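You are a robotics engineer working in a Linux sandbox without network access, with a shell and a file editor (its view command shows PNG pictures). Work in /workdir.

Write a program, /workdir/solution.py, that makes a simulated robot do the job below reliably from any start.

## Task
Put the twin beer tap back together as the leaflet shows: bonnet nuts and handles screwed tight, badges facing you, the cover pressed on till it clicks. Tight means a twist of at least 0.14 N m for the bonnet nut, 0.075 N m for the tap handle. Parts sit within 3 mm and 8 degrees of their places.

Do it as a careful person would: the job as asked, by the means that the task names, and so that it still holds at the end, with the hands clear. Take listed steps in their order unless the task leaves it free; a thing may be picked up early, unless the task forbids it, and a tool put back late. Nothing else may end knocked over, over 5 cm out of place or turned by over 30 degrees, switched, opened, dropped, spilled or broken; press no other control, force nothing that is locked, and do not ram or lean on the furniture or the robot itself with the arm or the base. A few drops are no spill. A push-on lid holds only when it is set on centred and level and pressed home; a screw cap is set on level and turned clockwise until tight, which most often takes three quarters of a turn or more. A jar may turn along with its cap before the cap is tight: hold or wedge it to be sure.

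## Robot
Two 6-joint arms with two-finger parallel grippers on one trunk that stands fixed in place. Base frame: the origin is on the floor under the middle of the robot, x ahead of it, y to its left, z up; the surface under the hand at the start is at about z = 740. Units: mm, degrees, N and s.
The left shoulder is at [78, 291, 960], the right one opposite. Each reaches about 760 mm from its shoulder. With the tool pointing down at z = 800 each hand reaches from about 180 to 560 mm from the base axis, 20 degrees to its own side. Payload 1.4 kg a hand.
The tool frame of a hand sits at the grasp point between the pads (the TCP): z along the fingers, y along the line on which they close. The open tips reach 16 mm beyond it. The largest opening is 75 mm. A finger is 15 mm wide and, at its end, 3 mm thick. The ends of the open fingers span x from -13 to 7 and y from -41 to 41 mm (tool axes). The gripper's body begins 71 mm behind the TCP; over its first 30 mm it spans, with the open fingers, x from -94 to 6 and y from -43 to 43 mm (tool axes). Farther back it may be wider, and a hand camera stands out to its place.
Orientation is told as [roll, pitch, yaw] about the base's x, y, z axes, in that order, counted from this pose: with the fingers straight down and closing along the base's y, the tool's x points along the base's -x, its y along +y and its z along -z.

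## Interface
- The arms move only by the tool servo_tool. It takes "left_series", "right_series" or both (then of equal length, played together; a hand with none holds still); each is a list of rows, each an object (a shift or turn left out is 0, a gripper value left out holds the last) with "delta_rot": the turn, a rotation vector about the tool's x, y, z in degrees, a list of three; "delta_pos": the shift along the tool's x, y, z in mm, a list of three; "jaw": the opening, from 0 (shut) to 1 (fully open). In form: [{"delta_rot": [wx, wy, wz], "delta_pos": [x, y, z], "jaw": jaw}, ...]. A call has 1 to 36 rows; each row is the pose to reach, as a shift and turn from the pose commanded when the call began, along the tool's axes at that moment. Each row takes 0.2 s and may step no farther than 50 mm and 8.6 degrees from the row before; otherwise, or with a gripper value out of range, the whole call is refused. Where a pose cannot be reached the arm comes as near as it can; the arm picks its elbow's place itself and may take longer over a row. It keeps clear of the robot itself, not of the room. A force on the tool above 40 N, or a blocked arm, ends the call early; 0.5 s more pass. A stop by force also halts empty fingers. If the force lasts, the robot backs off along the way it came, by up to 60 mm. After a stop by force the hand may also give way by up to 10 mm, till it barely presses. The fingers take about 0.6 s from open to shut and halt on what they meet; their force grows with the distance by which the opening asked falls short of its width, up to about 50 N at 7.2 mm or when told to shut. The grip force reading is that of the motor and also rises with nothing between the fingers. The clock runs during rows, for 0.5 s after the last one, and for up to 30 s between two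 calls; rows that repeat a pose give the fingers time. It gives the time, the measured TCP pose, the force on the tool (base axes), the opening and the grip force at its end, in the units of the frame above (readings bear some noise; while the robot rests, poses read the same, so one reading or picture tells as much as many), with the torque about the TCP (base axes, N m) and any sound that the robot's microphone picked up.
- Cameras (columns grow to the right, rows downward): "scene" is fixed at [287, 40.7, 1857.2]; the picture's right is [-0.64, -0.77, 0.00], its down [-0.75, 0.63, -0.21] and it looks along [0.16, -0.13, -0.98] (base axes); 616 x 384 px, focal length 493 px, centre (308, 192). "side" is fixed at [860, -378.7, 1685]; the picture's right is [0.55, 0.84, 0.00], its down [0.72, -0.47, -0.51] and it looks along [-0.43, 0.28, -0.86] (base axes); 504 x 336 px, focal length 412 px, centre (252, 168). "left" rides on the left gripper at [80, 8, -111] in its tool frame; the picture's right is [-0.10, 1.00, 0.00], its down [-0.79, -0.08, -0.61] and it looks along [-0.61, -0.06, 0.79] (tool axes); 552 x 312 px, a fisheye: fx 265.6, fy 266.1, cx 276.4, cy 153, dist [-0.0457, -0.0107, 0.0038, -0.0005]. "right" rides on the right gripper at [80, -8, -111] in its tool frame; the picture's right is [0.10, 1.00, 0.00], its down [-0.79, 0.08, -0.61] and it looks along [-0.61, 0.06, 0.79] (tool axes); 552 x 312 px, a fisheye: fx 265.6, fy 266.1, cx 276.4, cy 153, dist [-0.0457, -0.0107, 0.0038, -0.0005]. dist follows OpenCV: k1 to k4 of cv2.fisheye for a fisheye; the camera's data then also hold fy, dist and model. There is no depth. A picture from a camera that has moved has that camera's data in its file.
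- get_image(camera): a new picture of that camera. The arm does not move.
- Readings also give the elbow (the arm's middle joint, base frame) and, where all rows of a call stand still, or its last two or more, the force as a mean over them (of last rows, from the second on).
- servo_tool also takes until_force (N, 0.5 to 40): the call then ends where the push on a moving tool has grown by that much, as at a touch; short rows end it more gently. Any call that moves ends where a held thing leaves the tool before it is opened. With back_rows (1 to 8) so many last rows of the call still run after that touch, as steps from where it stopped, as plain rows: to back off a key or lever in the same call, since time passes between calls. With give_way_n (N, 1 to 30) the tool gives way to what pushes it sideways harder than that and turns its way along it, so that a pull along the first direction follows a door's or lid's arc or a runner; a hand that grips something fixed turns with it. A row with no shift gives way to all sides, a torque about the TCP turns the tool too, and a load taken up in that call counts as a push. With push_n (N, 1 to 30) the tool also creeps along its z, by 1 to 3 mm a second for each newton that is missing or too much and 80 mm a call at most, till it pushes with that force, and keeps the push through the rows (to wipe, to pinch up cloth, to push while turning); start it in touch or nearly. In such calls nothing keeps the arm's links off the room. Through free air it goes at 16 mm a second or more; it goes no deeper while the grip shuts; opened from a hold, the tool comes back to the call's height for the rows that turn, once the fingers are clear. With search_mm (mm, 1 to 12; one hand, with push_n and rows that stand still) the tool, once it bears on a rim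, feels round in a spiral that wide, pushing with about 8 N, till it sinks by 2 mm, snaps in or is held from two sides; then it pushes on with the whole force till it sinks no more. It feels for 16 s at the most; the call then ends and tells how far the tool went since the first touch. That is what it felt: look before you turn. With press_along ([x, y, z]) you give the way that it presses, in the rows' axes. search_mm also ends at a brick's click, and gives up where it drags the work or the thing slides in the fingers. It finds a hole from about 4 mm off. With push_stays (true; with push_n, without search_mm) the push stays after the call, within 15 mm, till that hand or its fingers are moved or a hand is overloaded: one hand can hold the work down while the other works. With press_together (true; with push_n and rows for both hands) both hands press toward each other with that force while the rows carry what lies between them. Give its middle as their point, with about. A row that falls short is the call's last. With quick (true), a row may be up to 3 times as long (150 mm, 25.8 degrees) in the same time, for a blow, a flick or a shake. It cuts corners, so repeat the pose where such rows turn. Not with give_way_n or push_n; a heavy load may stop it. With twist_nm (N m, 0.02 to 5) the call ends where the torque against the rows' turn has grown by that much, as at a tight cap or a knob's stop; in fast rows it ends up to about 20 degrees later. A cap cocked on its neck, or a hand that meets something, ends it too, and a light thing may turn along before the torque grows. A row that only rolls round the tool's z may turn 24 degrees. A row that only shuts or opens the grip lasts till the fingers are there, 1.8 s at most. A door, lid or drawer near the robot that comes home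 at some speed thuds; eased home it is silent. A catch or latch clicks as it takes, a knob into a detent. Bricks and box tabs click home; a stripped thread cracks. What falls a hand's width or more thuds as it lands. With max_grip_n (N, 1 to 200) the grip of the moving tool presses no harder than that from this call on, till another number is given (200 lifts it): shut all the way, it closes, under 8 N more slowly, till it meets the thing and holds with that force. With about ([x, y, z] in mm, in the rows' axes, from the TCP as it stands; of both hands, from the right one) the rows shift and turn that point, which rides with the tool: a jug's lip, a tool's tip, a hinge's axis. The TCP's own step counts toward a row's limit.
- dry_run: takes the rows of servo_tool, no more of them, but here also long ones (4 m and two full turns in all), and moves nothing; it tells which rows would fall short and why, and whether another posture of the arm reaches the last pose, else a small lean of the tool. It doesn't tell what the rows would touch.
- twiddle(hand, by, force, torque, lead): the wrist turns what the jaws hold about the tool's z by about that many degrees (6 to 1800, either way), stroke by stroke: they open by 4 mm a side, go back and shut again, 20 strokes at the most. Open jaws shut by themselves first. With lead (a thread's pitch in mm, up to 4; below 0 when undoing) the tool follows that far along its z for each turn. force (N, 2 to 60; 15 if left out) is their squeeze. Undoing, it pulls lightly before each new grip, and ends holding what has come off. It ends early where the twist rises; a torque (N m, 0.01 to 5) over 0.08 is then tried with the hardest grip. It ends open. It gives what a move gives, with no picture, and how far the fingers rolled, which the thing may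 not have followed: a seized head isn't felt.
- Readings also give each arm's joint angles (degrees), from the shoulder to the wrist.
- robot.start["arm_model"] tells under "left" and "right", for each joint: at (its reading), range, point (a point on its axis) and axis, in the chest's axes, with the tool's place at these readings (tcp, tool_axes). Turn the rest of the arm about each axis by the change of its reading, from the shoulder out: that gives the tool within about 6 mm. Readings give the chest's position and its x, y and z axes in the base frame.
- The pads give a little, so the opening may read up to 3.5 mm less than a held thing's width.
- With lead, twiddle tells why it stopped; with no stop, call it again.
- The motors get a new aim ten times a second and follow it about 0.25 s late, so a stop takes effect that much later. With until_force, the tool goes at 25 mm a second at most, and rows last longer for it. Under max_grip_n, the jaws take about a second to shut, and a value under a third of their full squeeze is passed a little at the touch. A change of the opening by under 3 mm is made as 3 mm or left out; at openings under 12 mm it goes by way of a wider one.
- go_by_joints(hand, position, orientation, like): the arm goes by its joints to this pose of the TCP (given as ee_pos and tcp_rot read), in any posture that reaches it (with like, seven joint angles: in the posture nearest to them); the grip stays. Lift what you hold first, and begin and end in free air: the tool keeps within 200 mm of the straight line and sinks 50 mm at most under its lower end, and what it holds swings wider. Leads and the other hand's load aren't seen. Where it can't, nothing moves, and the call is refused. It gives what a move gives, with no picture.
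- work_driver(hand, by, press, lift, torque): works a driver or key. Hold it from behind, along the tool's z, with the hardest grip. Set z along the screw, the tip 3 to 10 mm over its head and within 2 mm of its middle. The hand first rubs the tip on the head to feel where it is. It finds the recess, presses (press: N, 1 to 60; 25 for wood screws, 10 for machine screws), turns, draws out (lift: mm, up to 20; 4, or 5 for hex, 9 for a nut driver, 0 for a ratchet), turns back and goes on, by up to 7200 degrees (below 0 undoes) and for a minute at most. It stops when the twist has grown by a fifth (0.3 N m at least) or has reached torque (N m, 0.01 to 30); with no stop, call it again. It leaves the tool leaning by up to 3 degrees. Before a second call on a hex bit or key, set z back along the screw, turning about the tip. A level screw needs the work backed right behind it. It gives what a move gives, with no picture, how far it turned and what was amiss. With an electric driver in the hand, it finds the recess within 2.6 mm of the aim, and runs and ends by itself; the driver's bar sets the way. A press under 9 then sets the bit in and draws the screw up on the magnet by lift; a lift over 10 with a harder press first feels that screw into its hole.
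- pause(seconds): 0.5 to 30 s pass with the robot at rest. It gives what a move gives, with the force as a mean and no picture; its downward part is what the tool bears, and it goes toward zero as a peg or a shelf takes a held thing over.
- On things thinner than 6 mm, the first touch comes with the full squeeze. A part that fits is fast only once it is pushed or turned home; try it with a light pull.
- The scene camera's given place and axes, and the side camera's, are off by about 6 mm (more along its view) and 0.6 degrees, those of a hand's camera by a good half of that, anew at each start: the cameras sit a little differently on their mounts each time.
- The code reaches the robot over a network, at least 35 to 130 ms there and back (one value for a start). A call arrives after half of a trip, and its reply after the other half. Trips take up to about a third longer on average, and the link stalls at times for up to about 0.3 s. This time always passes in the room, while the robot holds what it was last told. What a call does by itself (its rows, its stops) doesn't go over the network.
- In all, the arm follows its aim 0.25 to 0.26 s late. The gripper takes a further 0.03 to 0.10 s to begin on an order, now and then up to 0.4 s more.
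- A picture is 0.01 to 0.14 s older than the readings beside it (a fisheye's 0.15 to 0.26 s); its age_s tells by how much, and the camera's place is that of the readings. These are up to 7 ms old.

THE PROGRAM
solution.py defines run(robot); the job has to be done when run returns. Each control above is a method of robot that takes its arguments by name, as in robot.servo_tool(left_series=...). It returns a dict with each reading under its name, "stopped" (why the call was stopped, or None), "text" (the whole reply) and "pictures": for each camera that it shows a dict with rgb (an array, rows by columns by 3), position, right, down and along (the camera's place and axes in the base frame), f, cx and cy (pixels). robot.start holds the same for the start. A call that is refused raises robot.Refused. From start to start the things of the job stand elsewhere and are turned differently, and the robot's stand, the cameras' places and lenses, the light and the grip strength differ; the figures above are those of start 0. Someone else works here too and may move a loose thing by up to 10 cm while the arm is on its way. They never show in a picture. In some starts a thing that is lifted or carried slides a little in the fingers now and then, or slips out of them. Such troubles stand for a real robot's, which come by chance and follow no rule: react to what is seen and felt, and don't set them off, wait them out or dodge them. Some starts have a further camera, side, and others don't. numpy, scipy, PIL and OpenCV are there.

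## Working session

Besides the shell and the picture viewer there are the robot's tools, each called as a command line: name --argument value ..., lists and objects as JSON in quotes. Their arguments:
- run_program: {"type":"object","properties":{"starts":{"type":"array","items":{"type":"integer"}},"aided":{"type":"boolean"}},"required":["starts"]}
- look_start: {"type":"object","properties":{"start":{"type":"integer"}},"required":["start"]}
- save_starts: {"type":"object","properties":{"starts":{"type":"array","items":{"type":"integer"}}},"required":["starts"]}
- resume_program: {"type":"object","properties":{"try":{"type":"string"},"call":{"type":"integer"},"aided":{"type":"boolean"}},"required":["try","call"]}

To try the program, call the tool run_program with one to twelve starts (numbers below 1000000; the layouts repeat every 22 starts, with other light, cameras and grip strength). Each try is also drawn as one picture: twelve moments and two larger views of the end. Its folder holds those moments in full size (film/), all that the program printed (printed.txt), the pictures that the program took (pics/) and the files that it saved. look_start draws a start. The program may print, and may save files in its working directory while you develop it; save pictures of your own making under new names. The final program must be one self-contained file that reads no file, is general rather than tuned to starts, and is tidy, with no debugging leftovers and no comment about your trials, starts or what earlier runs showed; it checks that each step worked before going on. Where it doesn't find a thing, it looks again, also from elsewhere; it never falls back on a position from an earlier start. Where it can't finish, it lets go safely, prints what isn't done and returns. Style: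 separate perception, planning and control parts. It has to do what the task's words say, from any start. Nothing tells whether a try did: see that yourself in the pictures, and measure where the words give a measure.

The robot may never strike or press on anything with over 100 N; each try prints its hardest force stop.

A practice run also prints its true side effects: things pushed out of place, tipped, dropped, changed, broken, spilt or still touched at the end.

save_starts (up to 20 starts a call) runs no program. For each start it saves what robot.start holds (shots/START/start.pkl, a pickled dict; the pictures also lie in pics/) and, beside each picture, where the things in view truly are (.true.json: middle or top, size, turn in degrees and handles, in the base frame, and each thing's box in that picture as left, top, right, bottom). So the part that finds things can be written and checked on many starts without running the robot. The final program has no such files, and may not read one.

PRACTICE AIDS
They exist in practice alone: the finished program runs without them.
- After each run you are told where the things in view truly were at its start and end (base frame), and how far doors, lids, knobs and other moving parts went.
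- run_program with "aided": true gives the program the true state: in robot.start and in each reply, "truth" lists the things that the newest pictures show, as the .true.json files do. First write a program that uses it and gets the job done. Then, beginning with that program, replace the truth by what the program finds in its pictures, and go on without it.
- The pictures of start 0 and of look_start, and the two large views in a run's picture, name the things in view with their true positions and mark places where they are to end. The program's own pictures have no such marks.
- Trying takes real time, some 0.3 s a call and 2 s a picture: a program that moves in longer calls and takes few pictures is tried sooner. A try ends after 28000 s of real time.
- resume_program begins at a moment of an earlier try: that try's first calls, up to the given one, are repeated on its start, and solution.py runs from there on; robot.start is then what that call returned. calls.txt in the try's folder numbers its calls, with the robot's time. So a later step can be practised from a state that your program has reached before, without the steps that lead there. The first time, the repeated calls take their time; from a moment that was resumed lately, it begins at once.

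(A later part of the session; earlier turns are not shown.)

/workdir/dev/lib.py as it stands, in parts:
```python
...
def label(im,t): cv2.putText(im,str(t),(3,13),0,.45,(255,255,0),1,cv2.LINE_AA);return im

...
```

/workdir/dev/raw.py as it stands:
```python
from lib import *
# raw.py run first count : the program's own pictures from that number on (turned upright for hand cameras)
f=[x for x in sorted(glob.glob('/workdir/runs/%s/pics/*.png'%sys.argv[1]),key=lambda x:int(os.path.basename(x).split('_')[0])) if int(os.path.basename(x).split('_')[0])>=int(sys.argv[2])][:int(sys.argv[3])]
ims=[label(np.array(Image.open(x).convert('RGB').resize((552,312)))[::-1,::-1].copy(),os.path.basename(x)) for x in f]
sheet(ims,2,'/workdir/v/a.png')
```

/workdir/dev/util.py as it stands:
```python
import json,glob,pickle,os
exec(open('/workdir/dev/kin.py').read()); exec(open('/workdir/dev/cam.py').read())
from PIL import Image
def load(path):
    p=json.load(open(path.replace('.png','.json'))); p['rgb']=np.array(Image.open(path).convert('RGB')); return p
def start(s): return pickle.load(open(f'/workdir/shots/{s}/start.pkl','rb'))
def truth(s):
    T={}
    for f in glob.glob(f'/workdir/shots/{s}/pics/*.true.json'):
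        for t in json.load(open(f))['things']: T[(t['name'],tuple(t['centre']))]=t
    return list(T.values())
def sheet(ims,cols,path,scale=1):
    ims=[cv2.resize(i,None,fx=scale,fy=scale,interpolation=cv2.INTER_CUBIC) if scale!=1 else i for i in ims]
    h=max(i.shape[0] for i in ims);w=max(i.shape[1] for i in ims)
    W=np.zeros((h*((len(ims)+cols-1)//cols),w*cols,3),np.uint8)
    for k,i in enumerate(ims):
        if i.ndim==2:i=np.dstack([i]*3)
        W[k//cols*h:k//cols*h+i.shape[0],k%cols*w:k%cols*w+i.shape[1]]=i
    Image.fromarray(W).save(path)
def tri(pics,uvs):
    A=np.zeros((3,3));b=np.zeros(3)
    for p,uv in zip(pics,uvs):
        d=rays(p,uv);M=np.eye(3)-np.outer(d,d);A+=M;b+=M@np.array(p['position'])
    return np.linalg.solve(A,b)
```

```bash
cd /workdir && cat src/n_grasps.py
```

```text
# ----------------------------------------------------------------------------
# Planning: grasps
# ----------------------------------------------------------------------------

TIP_PINCH, DEEP_PINCH = np.array([1.5, 0.0, 11.8]), np.array([-1.0, 0.0, 8.0])
SHUT_TIPS = np.array([(x, y, FINGER_TIP) for x in (-4, 6) for y in (-3.3, 3.3)])


class Grasp:
    """The tool's pose in a part's frame, the width that the fingers meet, and how much worse than the best it is.

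    The part's points `centred` come to lie midway between the fingers as they close.
    """

    def __init__(self, height, R, width, cost=0.0, pinch=TIP_PINCH, centred=((0, 0, -10), (0, 0, 10))):
        self.pose, self.width, self.cost = Pose((0, 0, height), R) @ Pose(-pinch), width, cost
        self.centred = np.array(centred) + UP * height


def grasps_of(kind, step=10):
    leans = np.arange(-130.0, 131, step)
    if kind is HANDLE:
        return [Grasp(height, leaning(0, lean), width, cost)
                for height, width, cost in ((11, 17, 0.0), (32, 18, 0.6), (50, 20.5, 0.9)) for lean in leans if abs(lean) > 45]
    if kind is LEVER:
        return [Grasp(52, leaning(spin, lean), 8, lean / 60, DEEP_PINCH) for spin in range(0, 180, 10) for lean in range(0, 71, 10)]
    if kind is BADGE:
        rims = [Grasp(42, rx(roll) @ leaning(0, lean), 50, abs(roll) / 90 + abs(lean) / 90, DEEP_PINCH, (4 * EX, -4 * EX))
                for roll in range(-60, 61, 10) for lean in range(-10, 91, 10)]
        faces = [Grasp(42, rx(roll) @ leaning(spin, 0), 8, 0.6 + abs(roll) / 120, DEEP_PINCH, (9 * EY, -9 * EY, 9 * UP))
                 for roll in range(-90, 91, 10) for spin in (90, -90)]
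        return rims + faces
    height, pinch = {COVER: (9.3, TIP_PINCH), SEAT_RING: (11, TIP_PINCH), FRICTION_RING: (8.3, TIP_PINCH), NUT: (21, DEEP_PINCH)}[kind]
    return [Grasp(height, leaning(0, lean), 2 * kind.radius, abs(lean) / 60, pinch) for lean in leans]


def spare_grasps_of(kind):
    """More grasps, good enough to move a part to a better spot: closer together, and also by its two ends."""
    if kind is HANDLE:
        return [Grasp(height, leaning(0, lean), 2 * kind.radius_at(height), abs(height - 50) / 60)
                for height in range(10, 80, 8) for lean in range(-145, 146, 5) if abs(lean) > 30]
    ends = [Grasp(kind.height / 2, rx(turn) @ TOOL_DOWN, kind.height, 0.0, TIP_PINCH + 0.4 * kind.radius * UP, 10 * circle(3))
            for turn in (90, -90)]
    return ends + grasps_of(kind, 5)


def symmetries_of(kind, flips, step):
    """The changes of a part's pose that leave it as it is."""
    spins = [Pose(R=rz(spin)) for spin in range(0, 360, 360 if kind is BADGE else 180 if kind is LEVER else step)]
    return spins + [Pose((0, 0, kind.height), rx(180)) @ spin for spin in spins if kind.either_way and flips]


GRASPS = {kind: grasps_of(kind) for kind in LOOSE_KINDS + (LEVER, BADGE)}
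HAND_CORNERS = np.array([(86, 0, -119), (-85, 45, -80), (-85, -45, -80), (0, 50, -75), (0, -50, -75), (-CRANK, 0, -HAND)])


def line_through(legs):
    """Some offsets along a way, closer together at its start."""
    shares = (0, 0.15, 0.35, 0.6, 1) if len(legs) == 1 else (0.5, 1)
    return [start + share * (end - start) for start, end in zip([0 * UP] + legs, legs) for share in shares]


class WaysOut:
    """The ways, each a list of offsets, on which a part can leave its place: straight up, or sideways first."""

    SHIFTS = np.concatenate([circle(12) * length for length in (20, 45, 80)])

    def __init__(self, part, room, rise, lying):
        self.part, self.room, self.rise, self.lying, self.known = part, room, rise, lying, {}

    def gap(self, offset):
        return self.room.solids.distance(self.part.surface + offset).min()

    def free(self, legs):
        key = np.round(legs).tobytes()
            need = min(self.gap(3 * UP), 2.0) - 0.5
            self.known[key] = self.gap(legs[-1]) > 5 and all(self.gap(offset) > need for offset in line_through(legs) if offset[2] > 3)

    def toward(self, back, access):
        """Some ways with their costs, the best first. The last resort is the way by which the fingers came."""
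        if not self.lying or self.free([self.rise * UP]):
            yield [self.rise * UP], 0.0
        if self.lying:
            if self.free([access]):
                yield [access], 0.5
            shifts = self.SHIFTS[np.argsort(np.linalg.norm(self.SHIFTS, axis=1) / 40 - 3 * unit(self.SHIFTS) @ back)]
            ways = ([lift * UP, shift + (lift + 0.1 * norm(shift)) * UP, shift + self.rise * UP] for shift in shifts for lift in (4, 12))
            yield from ((legs, 1.0) for legs in itertools.islice(filter(self.free, ways), 5))
            yield [access], 6.0


class Hold:
    """A hand at a part: the tool's pose, its way in with open fingers, its way out with the part, and how awkward it all is."""

    def __init__(self, side, grasp, tool, access, opening, legs, cost):
        self.side, self.grasp, self.tool, self.access, self.opening = side, grasp, tool, access, opening
        self.legs, self.rise, self.cost = legs, legs[-1][2], cost


class Reach:
    """Rates the poses of one hand in a room."""

    def __init__(self, survey, side, room):
        self.survey, self.side, self.room, self.palm = survey, side, room, palm_balls(side)

    def posture(self, tool):
        """How awkward the arm is with the tool like this, leaving the fingers aside; infinite if it cannot be."""
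        joints = self.survey.joints_for(self.side, tool)
        if joint_room(joints) < 4:
            return np.inf
        gap = self.room.gap(np.concatenate([placed(self.palm, tool), link_balls(joints, self.side)[1]]))
        if gap < 6:
            return np.inf
        setbacks = sum(side == self.side and norm(tool.p - other.p) < 30 and (tool.R * other.R).sum() > 2.93
                       for side, other in self.room.setbacks)
        return 5 / joint_room(joints) + 6 / gap + ((joints[4] - 90) / 70) ** 2 + (joints[5] / 130) ** 2 + 0.7 * setbacks ** 2

    def finger_gap(self, tool, opening):
        return self.room.gap(placed(finger_balls(opening), tool))

    def along(self, tool, legs, opening):
        """How awkward the arm gets when the tool goes by these offsets; infinite if something is in the way."""
        line = [tool.shifted(offset) for offset in line_through(legs)]
        if any(self.finger_gap(pose, opening + 2) < 0.8 for pose in line):
            return np.inf
        return max(self.posture(line[-1]), self.posture(line[-2]))

    def blind(self, grasp, tool, offset):
        """Whether something stands between the hand's camera, this far from the grasp, and the foot of the part."""
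        eye, foot = tool((80, 8 * sign_of(self.side), -111)) + offset, (tool @ grasp.pose.inv).p
        return self.room.solids.hide([foot + 45 * unit(eye - foot)], eye, shrink=-9.0)[0]

    def way_in(self, grasp, tool, length, slanting):
        """The offset from which open fingers come to a grasp without brushing the part, their opening, and the cost."""
        ways = [UP] + [unit(lift * UP - tool.axis) for lift in (0.4, 0.0) if slanting and tool.axis[2] < -0.2]
        for extra, way in zip((0.0, 0.5, 0.8), ways):
            sidelong = way @ tool.R[:, 1] if grasp.width else 0.0
            access = length * unit(way - sidelong * tool.R[:, 1] - abs(sidelong) * tool.axis)
            for opening, price in ((grasp.width + 14, 0.0), (grasp.width + 6, 1.0)) if grasp.width else ((0, 0.0),):
                cost = self.along(tool, [access], opening)
                if cost < np.inf:
                    return access, opening, cost, extra + price + 2 * self.blind(grasp, tool, 0.35 * access)
        return None

    def hold(self, grasp, tool, ways, tilt=0.0):
        """The best Hold with this grasp, with room to tilt the part by so much; None if there is none."""
        cost = self.posture(tool)
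        if tilt:
            cost = max(cost, self.posture(tool.shifted(10 * UP).turned(rotation(-1.3 * tilt * tool.R[:, 1]))))
        way_in = cost < np.inf and self.way_in(grasp, tool, ways.rise, ways.lying)
        if not way_in:
            return None
        access, opening, cost_in, extra = way_in
        for legs, price in ways.toward(-tool.axis, access) if grasp.width else [([access], 0.0)]:
            cost_out = cost_in if norm(legs[0] - access) < 2 else self.along(tool, legs, grasp.width)
            if cost_out < np.inf:
                return Hold(self.side, grasp, tool, access, opening, legs, max(cost, cost_in, cost_out) + extra + price)
        return None

    def holds(self, part, grasps, rise, lying, tilt=0.0, step=10):
        """For each of the grasps that works on this part, lying or to be placed, the best Hold."""
        frames, found = [part.pose @ symmetry for symmetry in symmetries_of(part.kind, lying, step)], {}
        places, turns = np.array([frame.p for frame in frames]), np.array([frame.R for frame in frames])
        ways = WaysOut(part, self.room, rise, lying and not part.guided)
        for grasp in grasps:
            corners = places[:, None] + grasp.pose(HAND_CORNERS) @ turns.transpose(0, 2, 1)
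            wrist = np.linalg.norm(corners[:, -1] - shoulder(self.side), axis=1)
            likely = np.flatnonzero((corners[..., 2].min(1) > TABLE + 22) & (wrist < 605))
            rated = sorted((self.posture(frames[k] @ grasp.pose), k) for k in likely)
            options = (self.hold(grasp, frames[k] @ grasp.pose, ways, tilt) for cost, k in rated if cost < np.inf)
            options = list(itertools.islice(filter(None, options), 4))
            if options:
                found[grasp] = min(options, key=cost_of)
        return found

    def leeway(self, tool):
        """By how much the arm, with its fingers shut, keeps within all its limits; negative if it does not."""
        joints = self.survey.joints_for(self.side, tool)
        if joints is None:
            return -norm(tool(HAND_CORNERS[-1]) - shoulder(self.side)) / 10
        gap = self.room.gap(np.concatenate([placed(self.palm, tool), link_balls(joints, self.side)[1]]))
        return min(gap - 6, 2 * (joint_room(joints) - 4), 3 * (self.finger_gap(tool, 2) - 1))

    def touches(self, part):
        """Holds with the shut fingertips on top of a part, the best ones first."""
        kind, random = part.kind, np.random.default_rng(0)
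        top = 1 / max(abs(part.pose.axis[2]) / (kind.height / 2), norm(part.pose.axis[:2]) / kind.radius_at(kind.height / 2))

        def grasp_with(turn, lean, roll):
            R = leaning(heading(part.middle - shoulder(self.side)) + turn, lean) @ rz(roll)
            lowness = np.exp(-SHUT_TIPS @ R[2] / 1.5)
            return Grasp(kind.height / 2, part.pose.R.T @ R, 0, pinch=lowness @ SHUT_TIPS / lowness.sum() - top * R[2])

        tries, rated = random.uniform([-90, -10, -160], [90, 75, 160], (1500, 3)), []
        for spread in (12, 6, 3, 0):
            rated += [(self.leeway(part.pose @ grasp_with(*angles).pose), angles) for angles in tries]
            rated.sort(key=first, reverse=True)
            tries = np.repeat([angles for _, angles in rated[:30]], 10, 0) + random.normal(0, spread, (300, 3))
        grasps, ways = [grasp_with(*angles) for leeway, angles in rated[::4] if leeway > 0], WaysOut(part, self.room, 45, True)
        return sorted(filter(None, (self.hold(grasp, part.pose @ grasp.pose, ways) for grasp in grasps)), key=cost_of)

    def from_above(self, place, pinch, width, sweep):
        """The cost and pose of the best tool that has its point `pinch` at a place and can turn to and fro about it."""
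        options = [(np.inf, None)]
        for lean, turn in itertools.product(range(0, 61, 5), range(-60, 61, 15)):
            tool = Pose(place, leaning(heading(place - shoulder(self.side)) + turn, lean)) @ Pose(-pinch)
            poses = [tool.turned(rz(a), place) for a in np.linspace(sweep / 2, -sweep / 2, 5 if sweep else 1)]
            cost = lean / 40
            for pose in poses + [poses[0].shifted(45 * UP)]:
                if cost < min(options, key=first)[0]:
                    cost = max(cost, lean / 40 + self.posture(pose)) if self.finger_gap(pose, width) > 0.8 else np.inf
            options.append((cost, tool))
        return min(options, key=first)


# ----------------------------------------------------------------------------
# Planning: routes of a part
# ----------------------------------------------------------------------------

class Route:
    """One move of a part, from one Hold to another. It is to "fit", to "rest" on the table, or to "drag" there."""

    def __init__(self, cost=np.inf, pick=None, place=None, purpose="fit"):
        self.cost, self.pick, self.place, self.purpose = cost, pick, place, purpose


def cost_of(option):
    return option.cost


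def cheapest(routes):
    return min(routes, key=cost_of, default=Route())


def pairs(picks, places, purpose):
    """The routes with those grasps that work at both ends."""
    return [Route(pick.cost + places[grasp].cost + grasp.cost * (purpose == "fit"), pick, places[grasp], purpose)
            for grasp, pick in picks.items() if grasp in places]


class Routes:
    """The ways to bring one part to its seat."""

    EASY, DEAD_END = 3.0, 12.0

    def __init__(self, survey, sides, room, part, side):
        self.survey, self.room, self.part, self.kind = survey, room, part, part.kind
        self.reaches = [Reach(survey, hand, room) for hand in sides]
        seat, rise = Part(part.kind, survey.pose("tap") @ seat_of(part.kind, side)), ENTRY_HEIGHTS[part.kind] - SEAT_HEIGHTS[part.kind]
        self.lift = max(45, rise + 15) if part.guided else 45
        self.fitting = [reach.holds(seat, GRASPS[part.kind], rise + 15, False, ENTRY_TILTS.get(part.kind, 0.0))
                        for reach in self.reaches]

    def best(self, may_rest):
        """The part's next move: to its seat if that is easy, else to a spot from which it is easier."""
        direct = self.to_seat(self.part)
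        if self.kind not in LOOSE_KINDS or direct.cost < (self.EASY if may_rest else np.inf):
            return direct
        route = self.to_table(GRASPS[self.kind], direct.cost - 1) if direct.cost < np.inf else self.aside()
        return route if route.cost < np.inf else direct

    def aside(self):
        """The best route, by whatever means, to a better spot on the table."""
        route = self.to_table(GRASPS[self.kind], np.inf)
        if route.cost == np.inf:
            route = self.to_table(spare_grasps_of(self.kind), np.inf, step=5)
        return route if route.cost < np.inf else self.by_dragging()

    def to_seat(self, part):
        return cheapest(route for reach, places in zip(self.reaches, self.fitting)
                        for route in pairs(reach.holds(part, places, self.lift, True), places, "fit"))

    def to_table(self, grasps, limit, step=10):
        """The best route to a free spot, and an attitude, from which the way to the seat costs less than `limit`."""
        routes = []
        for reach in self.reaches:
            picks = reach.holds(self.part, grasps, self.lift, True, step=step).values()
            picks = {pick.grasp: pick for pick in sorted(picks, key=lambda pick: pick.cost + pick.grasp.cost * (step < 10))[:30]}
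            for rank, spot in enumerate(free_spots(self.survey, self.room, self.kind, reach.side, 3) if picks else ()):
                for rest in rest_choices(self.part, spot):
                    route = cheapest(pairs(picks, reach.holds(rest, picks, 35, False), "rest"))
                    routes.append((route.cost + 0.3 * rank, route, rest))
        best = Route()
        for cost, route, rest in sorted(routes, key=first):
            if cost + 0.8 < best.cost:
                onward = min(self.to_seat(rest).cost, self.DEAD_END)
                route.cost = cost + 1.5 * onward if onward < limit else np.inf
                best = cheapest([best, route])
        return best

    def by_dragging(self):
        """The best route on which the fingertips drag the part to where it can be grasped, or else toward the hand."""
        part, routes = self.part, []
        surface = part.surface + 1.5 * UP
        touches = [reach.touches(part)[:80] for reach in self.reaches]
        for shift in np.concatenate([circle(12) * length for length in (40, 75, 110)]):
            shares = np.linspace(0.2, 1, 8)
            if min(self.room.solids.distance(surface + share * shift).min() for share in shares) < 0:
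                continue
            floor = self.survey.ground(np.array([part.middle, part.middle + shift]))
            end = Part(self.kind, part.pose.shifted(shift + (floor[1] - floor[0]) * UP))
            grasped = min((hold.cost for reach in self.reaches for hold in reach.holds(end, GRASPS[self.kind], 45, True).values()),
                          default=self.DEAD_END + min(norm(end.middle - shoulder(reach.side)) for reach in self.reaches) / 50)
            for reach, picks in zip(self.reaches, touches):
                for pick in picks:
                    place = reach.hold(pick.grasp, end.pose @ pick.grasp.pose, WaysOut(end, self.room, 45, True))
                    line = (pick.tool.toward(place.tool, share) for share in shares[::2]) if place else ()
                    if place and all(reach.posture(tool) < np.inf and reach.finger_gap(tool, 2) > 0.8 for tool in line):
                        routes.append(Route(max(pick.cost, place.cost) + grasped + norm(shift) / 100, pick, place, "drag"))
                        break
        return cheapest(routes)


def free_spots(survey, room, kind, hand, count=4):
    """Points on the bare table, with room round them, where this hand works at ease."""
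    points = survey.bare[survey.bare[:, 0] > 265]
    gaps = room.solids.distance(points + 3 * UP) - kind.height / 2
    offsets = points[:, :2] - shoulder(hand)[:2]
    costs = np.abs(np.linalg.norm(offsets, axis=1) - 370) / 100 + np.abs(points[:, 1]) / 600 + 60 / np.maximum(gaps, 1)
    costs[gaps < 25] = np.inf
    spots = []
    while len(spots) < count and costs.min(initial=np.inf) < np.inf:
        spots.append(points[np.argmin(costs)])
        costs[np.linalg.norm(points - spots[-1], axis=1) < 70] = np.inf
    return spots


def rest_choices(part, spot):
    """The part standing at a spot, lying there in any direction, or, if it is so now, upside down."""
    kind = part.kind
    lying = [Part(kind, Pose(spot + kind.radius * UP - R[:, 2] * kind.height / 2, R)) for R in frames_along(circle(12))]
    standing = Part(kind, Pose(spot))
    return [standing] * (kind is not HANDLE) + lying * (kind is not COVER) + [standing.flipped()] * (part.tilt > 135)
```

```bash
cd /workdir && ls runs/056_start1/pics | grep png | sort -n | tail -60 | tr '\n' ' '; grep -n "get_image" runs/056_start1/calls.txt | sed -n '60,80p' | cut -c1-100; rm -f v/a.png; dev/py raw.py 056_start1 195 8
```

```text
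262_right.png 265_right.png 267_right.png 274_right.png 276_right.png 279_right.png 281_right.png 283_right.png 286_right.png 289_right.png 292_left.png 294_left.png 296_left.png 299_left.png 302_right.png 304_right.png 306_right.png 308_right.png 310_scene.png 311_side.png 313_right.png 315_right.png 317_right.png 319_right.png 322_left.png 325_left.png 327_left.png 329_left.png 332_right.png 334_right.png 336_right.png 338_right.png 340_scene.png 341_side.png 343_left.png 345_left.png 347_left.png 349_left.png 352_left.png 354_left.png 357_right.png 359_right.png 361_right.png 363_right.png 366_left.png 368_left.png 371_left.png 373_left.png 376_right.png 378_right.png 380_right.png 382_right.png 384_scene.png 385_side.png 387_left.png 389_left.png 392_right.png 394_right.png 397_right.png 399_right.png 162:162 228.7 s get_image
164:164 234.8 s get_image
167:167 238.2 s get_image
169:169 240.8 s get_image
171:171 243.2 s get_image
174:174 248.6 s get_image
176:176 250.9 s get_image
179:179 254.8 s get_image
181:181 256.5 s get_image
188:188 263.8 s get_image
190:190 266.7 s get_image
194:194 270.3 s get_image
196:196 271.8 s get_image
198:198 279.7 s get_image
200:200 285.9 s get_image
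203:203 289.4 s get_image
206:206 295.3 s get_image
208:208 297.8 s get_image
211:211 308.5 s get_image
213:213 310.4 s get_image
222:222 327.9 s get_image
```

```bash
cd /workdir && ls runs/056_start1/pics | grep png | sort -n | awk -F_ '$1>205 && $1<300' | tr '\n' ' '; cat dev/lib.py; rm -f v/a.png; dev/py raw.py 056_start1 214 6
```

```text
207_right.png 209_right.png 217_right.png 219_right.png 223_right.png 225_right.png 228_right.png 230_right.png 233_right.png 237_left.png 239_left.png 242_left.png 244_left.png 254_left.png 257_left.png 260_right.png 262_right.png 265_right.png 267_right.png 274_right.png 276_right.png 279_right.png 281_right.png 283_right.png 286_right.png 289_right.png 292_left.png 294_left.png 296_left.png 299_left.png import os
os.environ['OMP_NUM_THREADS']='1';os.environ['OPENBLAS_NUM_THREADS']='1'
import json,glob,pickle,time,sys
from PIL import Image
VERB=[1]
def dbg(*a):
    if VERB[0]:print(*a)
for _f in sorted(glob.glob('/workdir/src/[a-y]_*.py')): exec(compile(open(_f).read(),_f,'exec'))
np.set_printoptions(suppress=True,linewidth=200,precision=2)
_u=open('/workdir/dev/util.py').read();exec(_u[_u.index('def load'):_u.index('def tri')])
def zoom(pic,uv=None,box=None,k=3,col=(255,0,255),gamma=1):
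    im=pic.rgb if gamma==1 else (255*(pic.rgb/255)**gamma).astype(np.uint8)
    x0,y0,x1,y1=[int(v) for v in box] if box is not None else (0,0,im.shape[1],im.shape[0])
    M=np.array([[k,0,-x0*k+(k-1)/2],[0,k,-y0*k+(k-1)/2]],float)
    im=cv2.warpAffine(im,M,(int((x1-x0)*k),int((y1-y0)*k)),flags=cv2.INTER_CUBIC)
    if uv is not None:
        for U,c in (uv if isinstance(uv,list) else [(uv,col)]):
            for a in U@M[:,:2].T+M[:,2]:
                if abs(a).max()<1e4: cv2.circle(im,tuple(np.round(a).astype(int)),1 if k>=3 else 0,c,-1)
    return im
def label(im,t): cv2.putText(im,str(t),(3,13),0,.45,(255,255,0),1,cv2.LINE_AA);return im

def reading(o,s):
    r=o[s+'_tcp_rot'];return Pose(o[s+'_ee_pos'],rz(r[2])@ry(r[1])@rx(r[0])@TOOL_DOWN)
def runpics(folder,s):
    d=start(s);gm={k:reading(d,k).inv@Picture(k,d['pictures'][k]).given for k in SIDES};out=[]
    for f in sorted(glob.glob(folder+'/pics/*.png')):
        n=f[:-4].split('_')[-1];p=Picture(n,load(f));p.no=int(os.path.basename(f).split('_')[0])
        if n in SIDES: p.joints=inverse(p.given@gm[n].inv,n)
        out.append(p)
    return out,gm
def blank(p,w=75):
    for s in (1,-1): p.cover(p.tool([c for l in FINGER_LEVELS for c in finger_corners(l,w,s)]),3)
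    p.cover(p.tool(grid(np.linspace(-94, 8, 5), np.linspace(-60, 60, 9), -62)), 3)
exec(open('/workdir/dev/dbg.py').read().replace('def dbg(','def dbg_('))
def data(pat): return pickle.load(open(sorted(glob.glob('/workdir/runs/%s/d.pkl'%pat))[-1],'rb'))
SETS={13:'020',14:'020',15:'021',0:'021',1:'021',6:'021',18:'021',4:'021'}
def dataset(s):
    D=data('%s_start%d'%(SETS[s],s));S=unpack_survey(D['survey'])
    B=[t for t in D['truth'] if t['name']=='parts board'];a=[];b=[]
    for t in B:
        n=min(('left board','right board'),key=lambda n:norm(S.pose(n).p[:2]-t['centre'][:2]));a.append(S.pose(n).p);b.append(np.r_[t['centre'][:2],TABLE])
    a,b=np.array(a),np.array(b);dy=heading(a[1]-a[0])-heading(b[1]-b[0]) if len(a)>1 else 0
    G=Pose(a.mean(0),rz(dy))@Pose(-b.mean(0))
    for t in D['truth']+[t for t,_,_ in D['parts']]:t['c']=G(t['centre'])
    return D,S
NAMES={'manifold cover':COVER,'seat ring':SEAT_RING,'friction ring':FRICTION_RING,'bonnet nut':NUT,'tap handle':HANDLE}
def racks(S):return [h for s in SIDES for k in(LEVER,BADGE) for h in Part(k,S.pose(s+' board')@racked(k,s)).hulls()]
def leaf(S,s):
    import ast
    l=[l for l in open(glob.glob('/workdir/runs/%s_start%d/log.txt'%(SETS[s],s))[0]) if l.startswith('leaflet')][-1]
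    S.leaflet=on_table(*ast.literal_eval(l[8:l.index(']')+1]))(LEAFLET)
def snaps(run):
    out=[]
    with open((glob.glob('/workdir/runs/%s/snaps.pkl'%run) or sorted(glob.glob('/workdir/runs/%s*/snaps.pkl'%run)))[-1],'rb') as f:
        while True:
            try: out.append(pickle.load(f))
            except EOFError: return out
class _R:
    def __init__(s,n): s.start=start(n); s.Refused=Exception
def job_at(path):
    import re
    return restore(_R(int(re.search(r'start(\d+)',path).group(1))%22),path)
```

View /workdir/v/a.png

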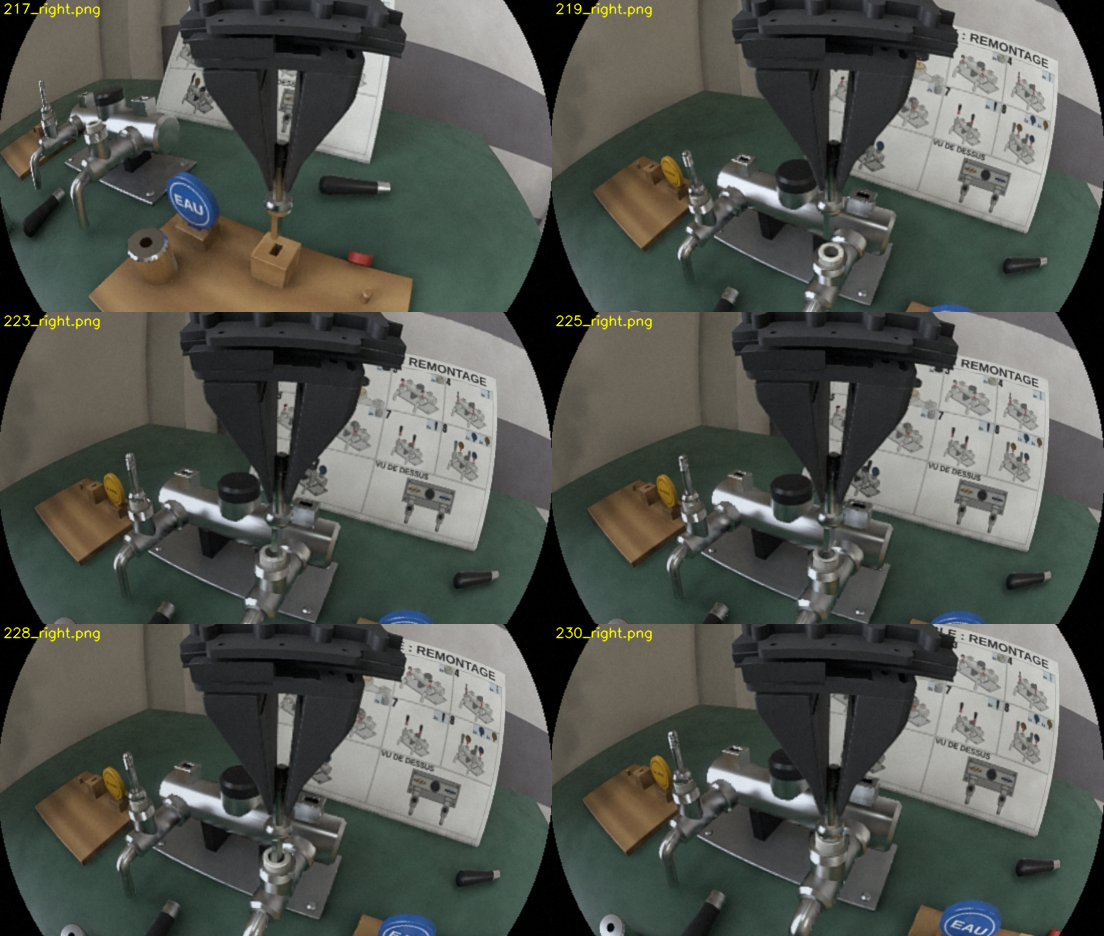

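```bash
cd /workdir && cat > dev/raw.py <<'E'
from lib import *
# raw.py run first count | raw.py run a,b,c : the program's own pictures (turned upright for hand cameras)
A=sorted(glob.glob('/workdir/runs/%s/pics/*.png'%sys.argv[1]),key=lambda x:int(os.path.basename(x).split('_')[0]));no=lambda x:int(os.path.basename(x).split('_')[0])
f=[x for x in A if no(x) in map(int,sys.argv[2].split(','))] if ',' in sys.argv[2] else [x for x in A if no(x)>=int(sys.argv[2])][:int(sys.argv[3])]
ims=[label(np.array(Image.open(x).convert('RGB').resize((552,312)))[::-1,::-1].copy(),os.path.basename(x)) for x in f]
sheet(ims,2,'/workdir/v/a.png')
E
rm -f v/a.png; dev/py raw.py 056_start1 237,239,242,244,254,292,294,310
```

```text
(no output)
```

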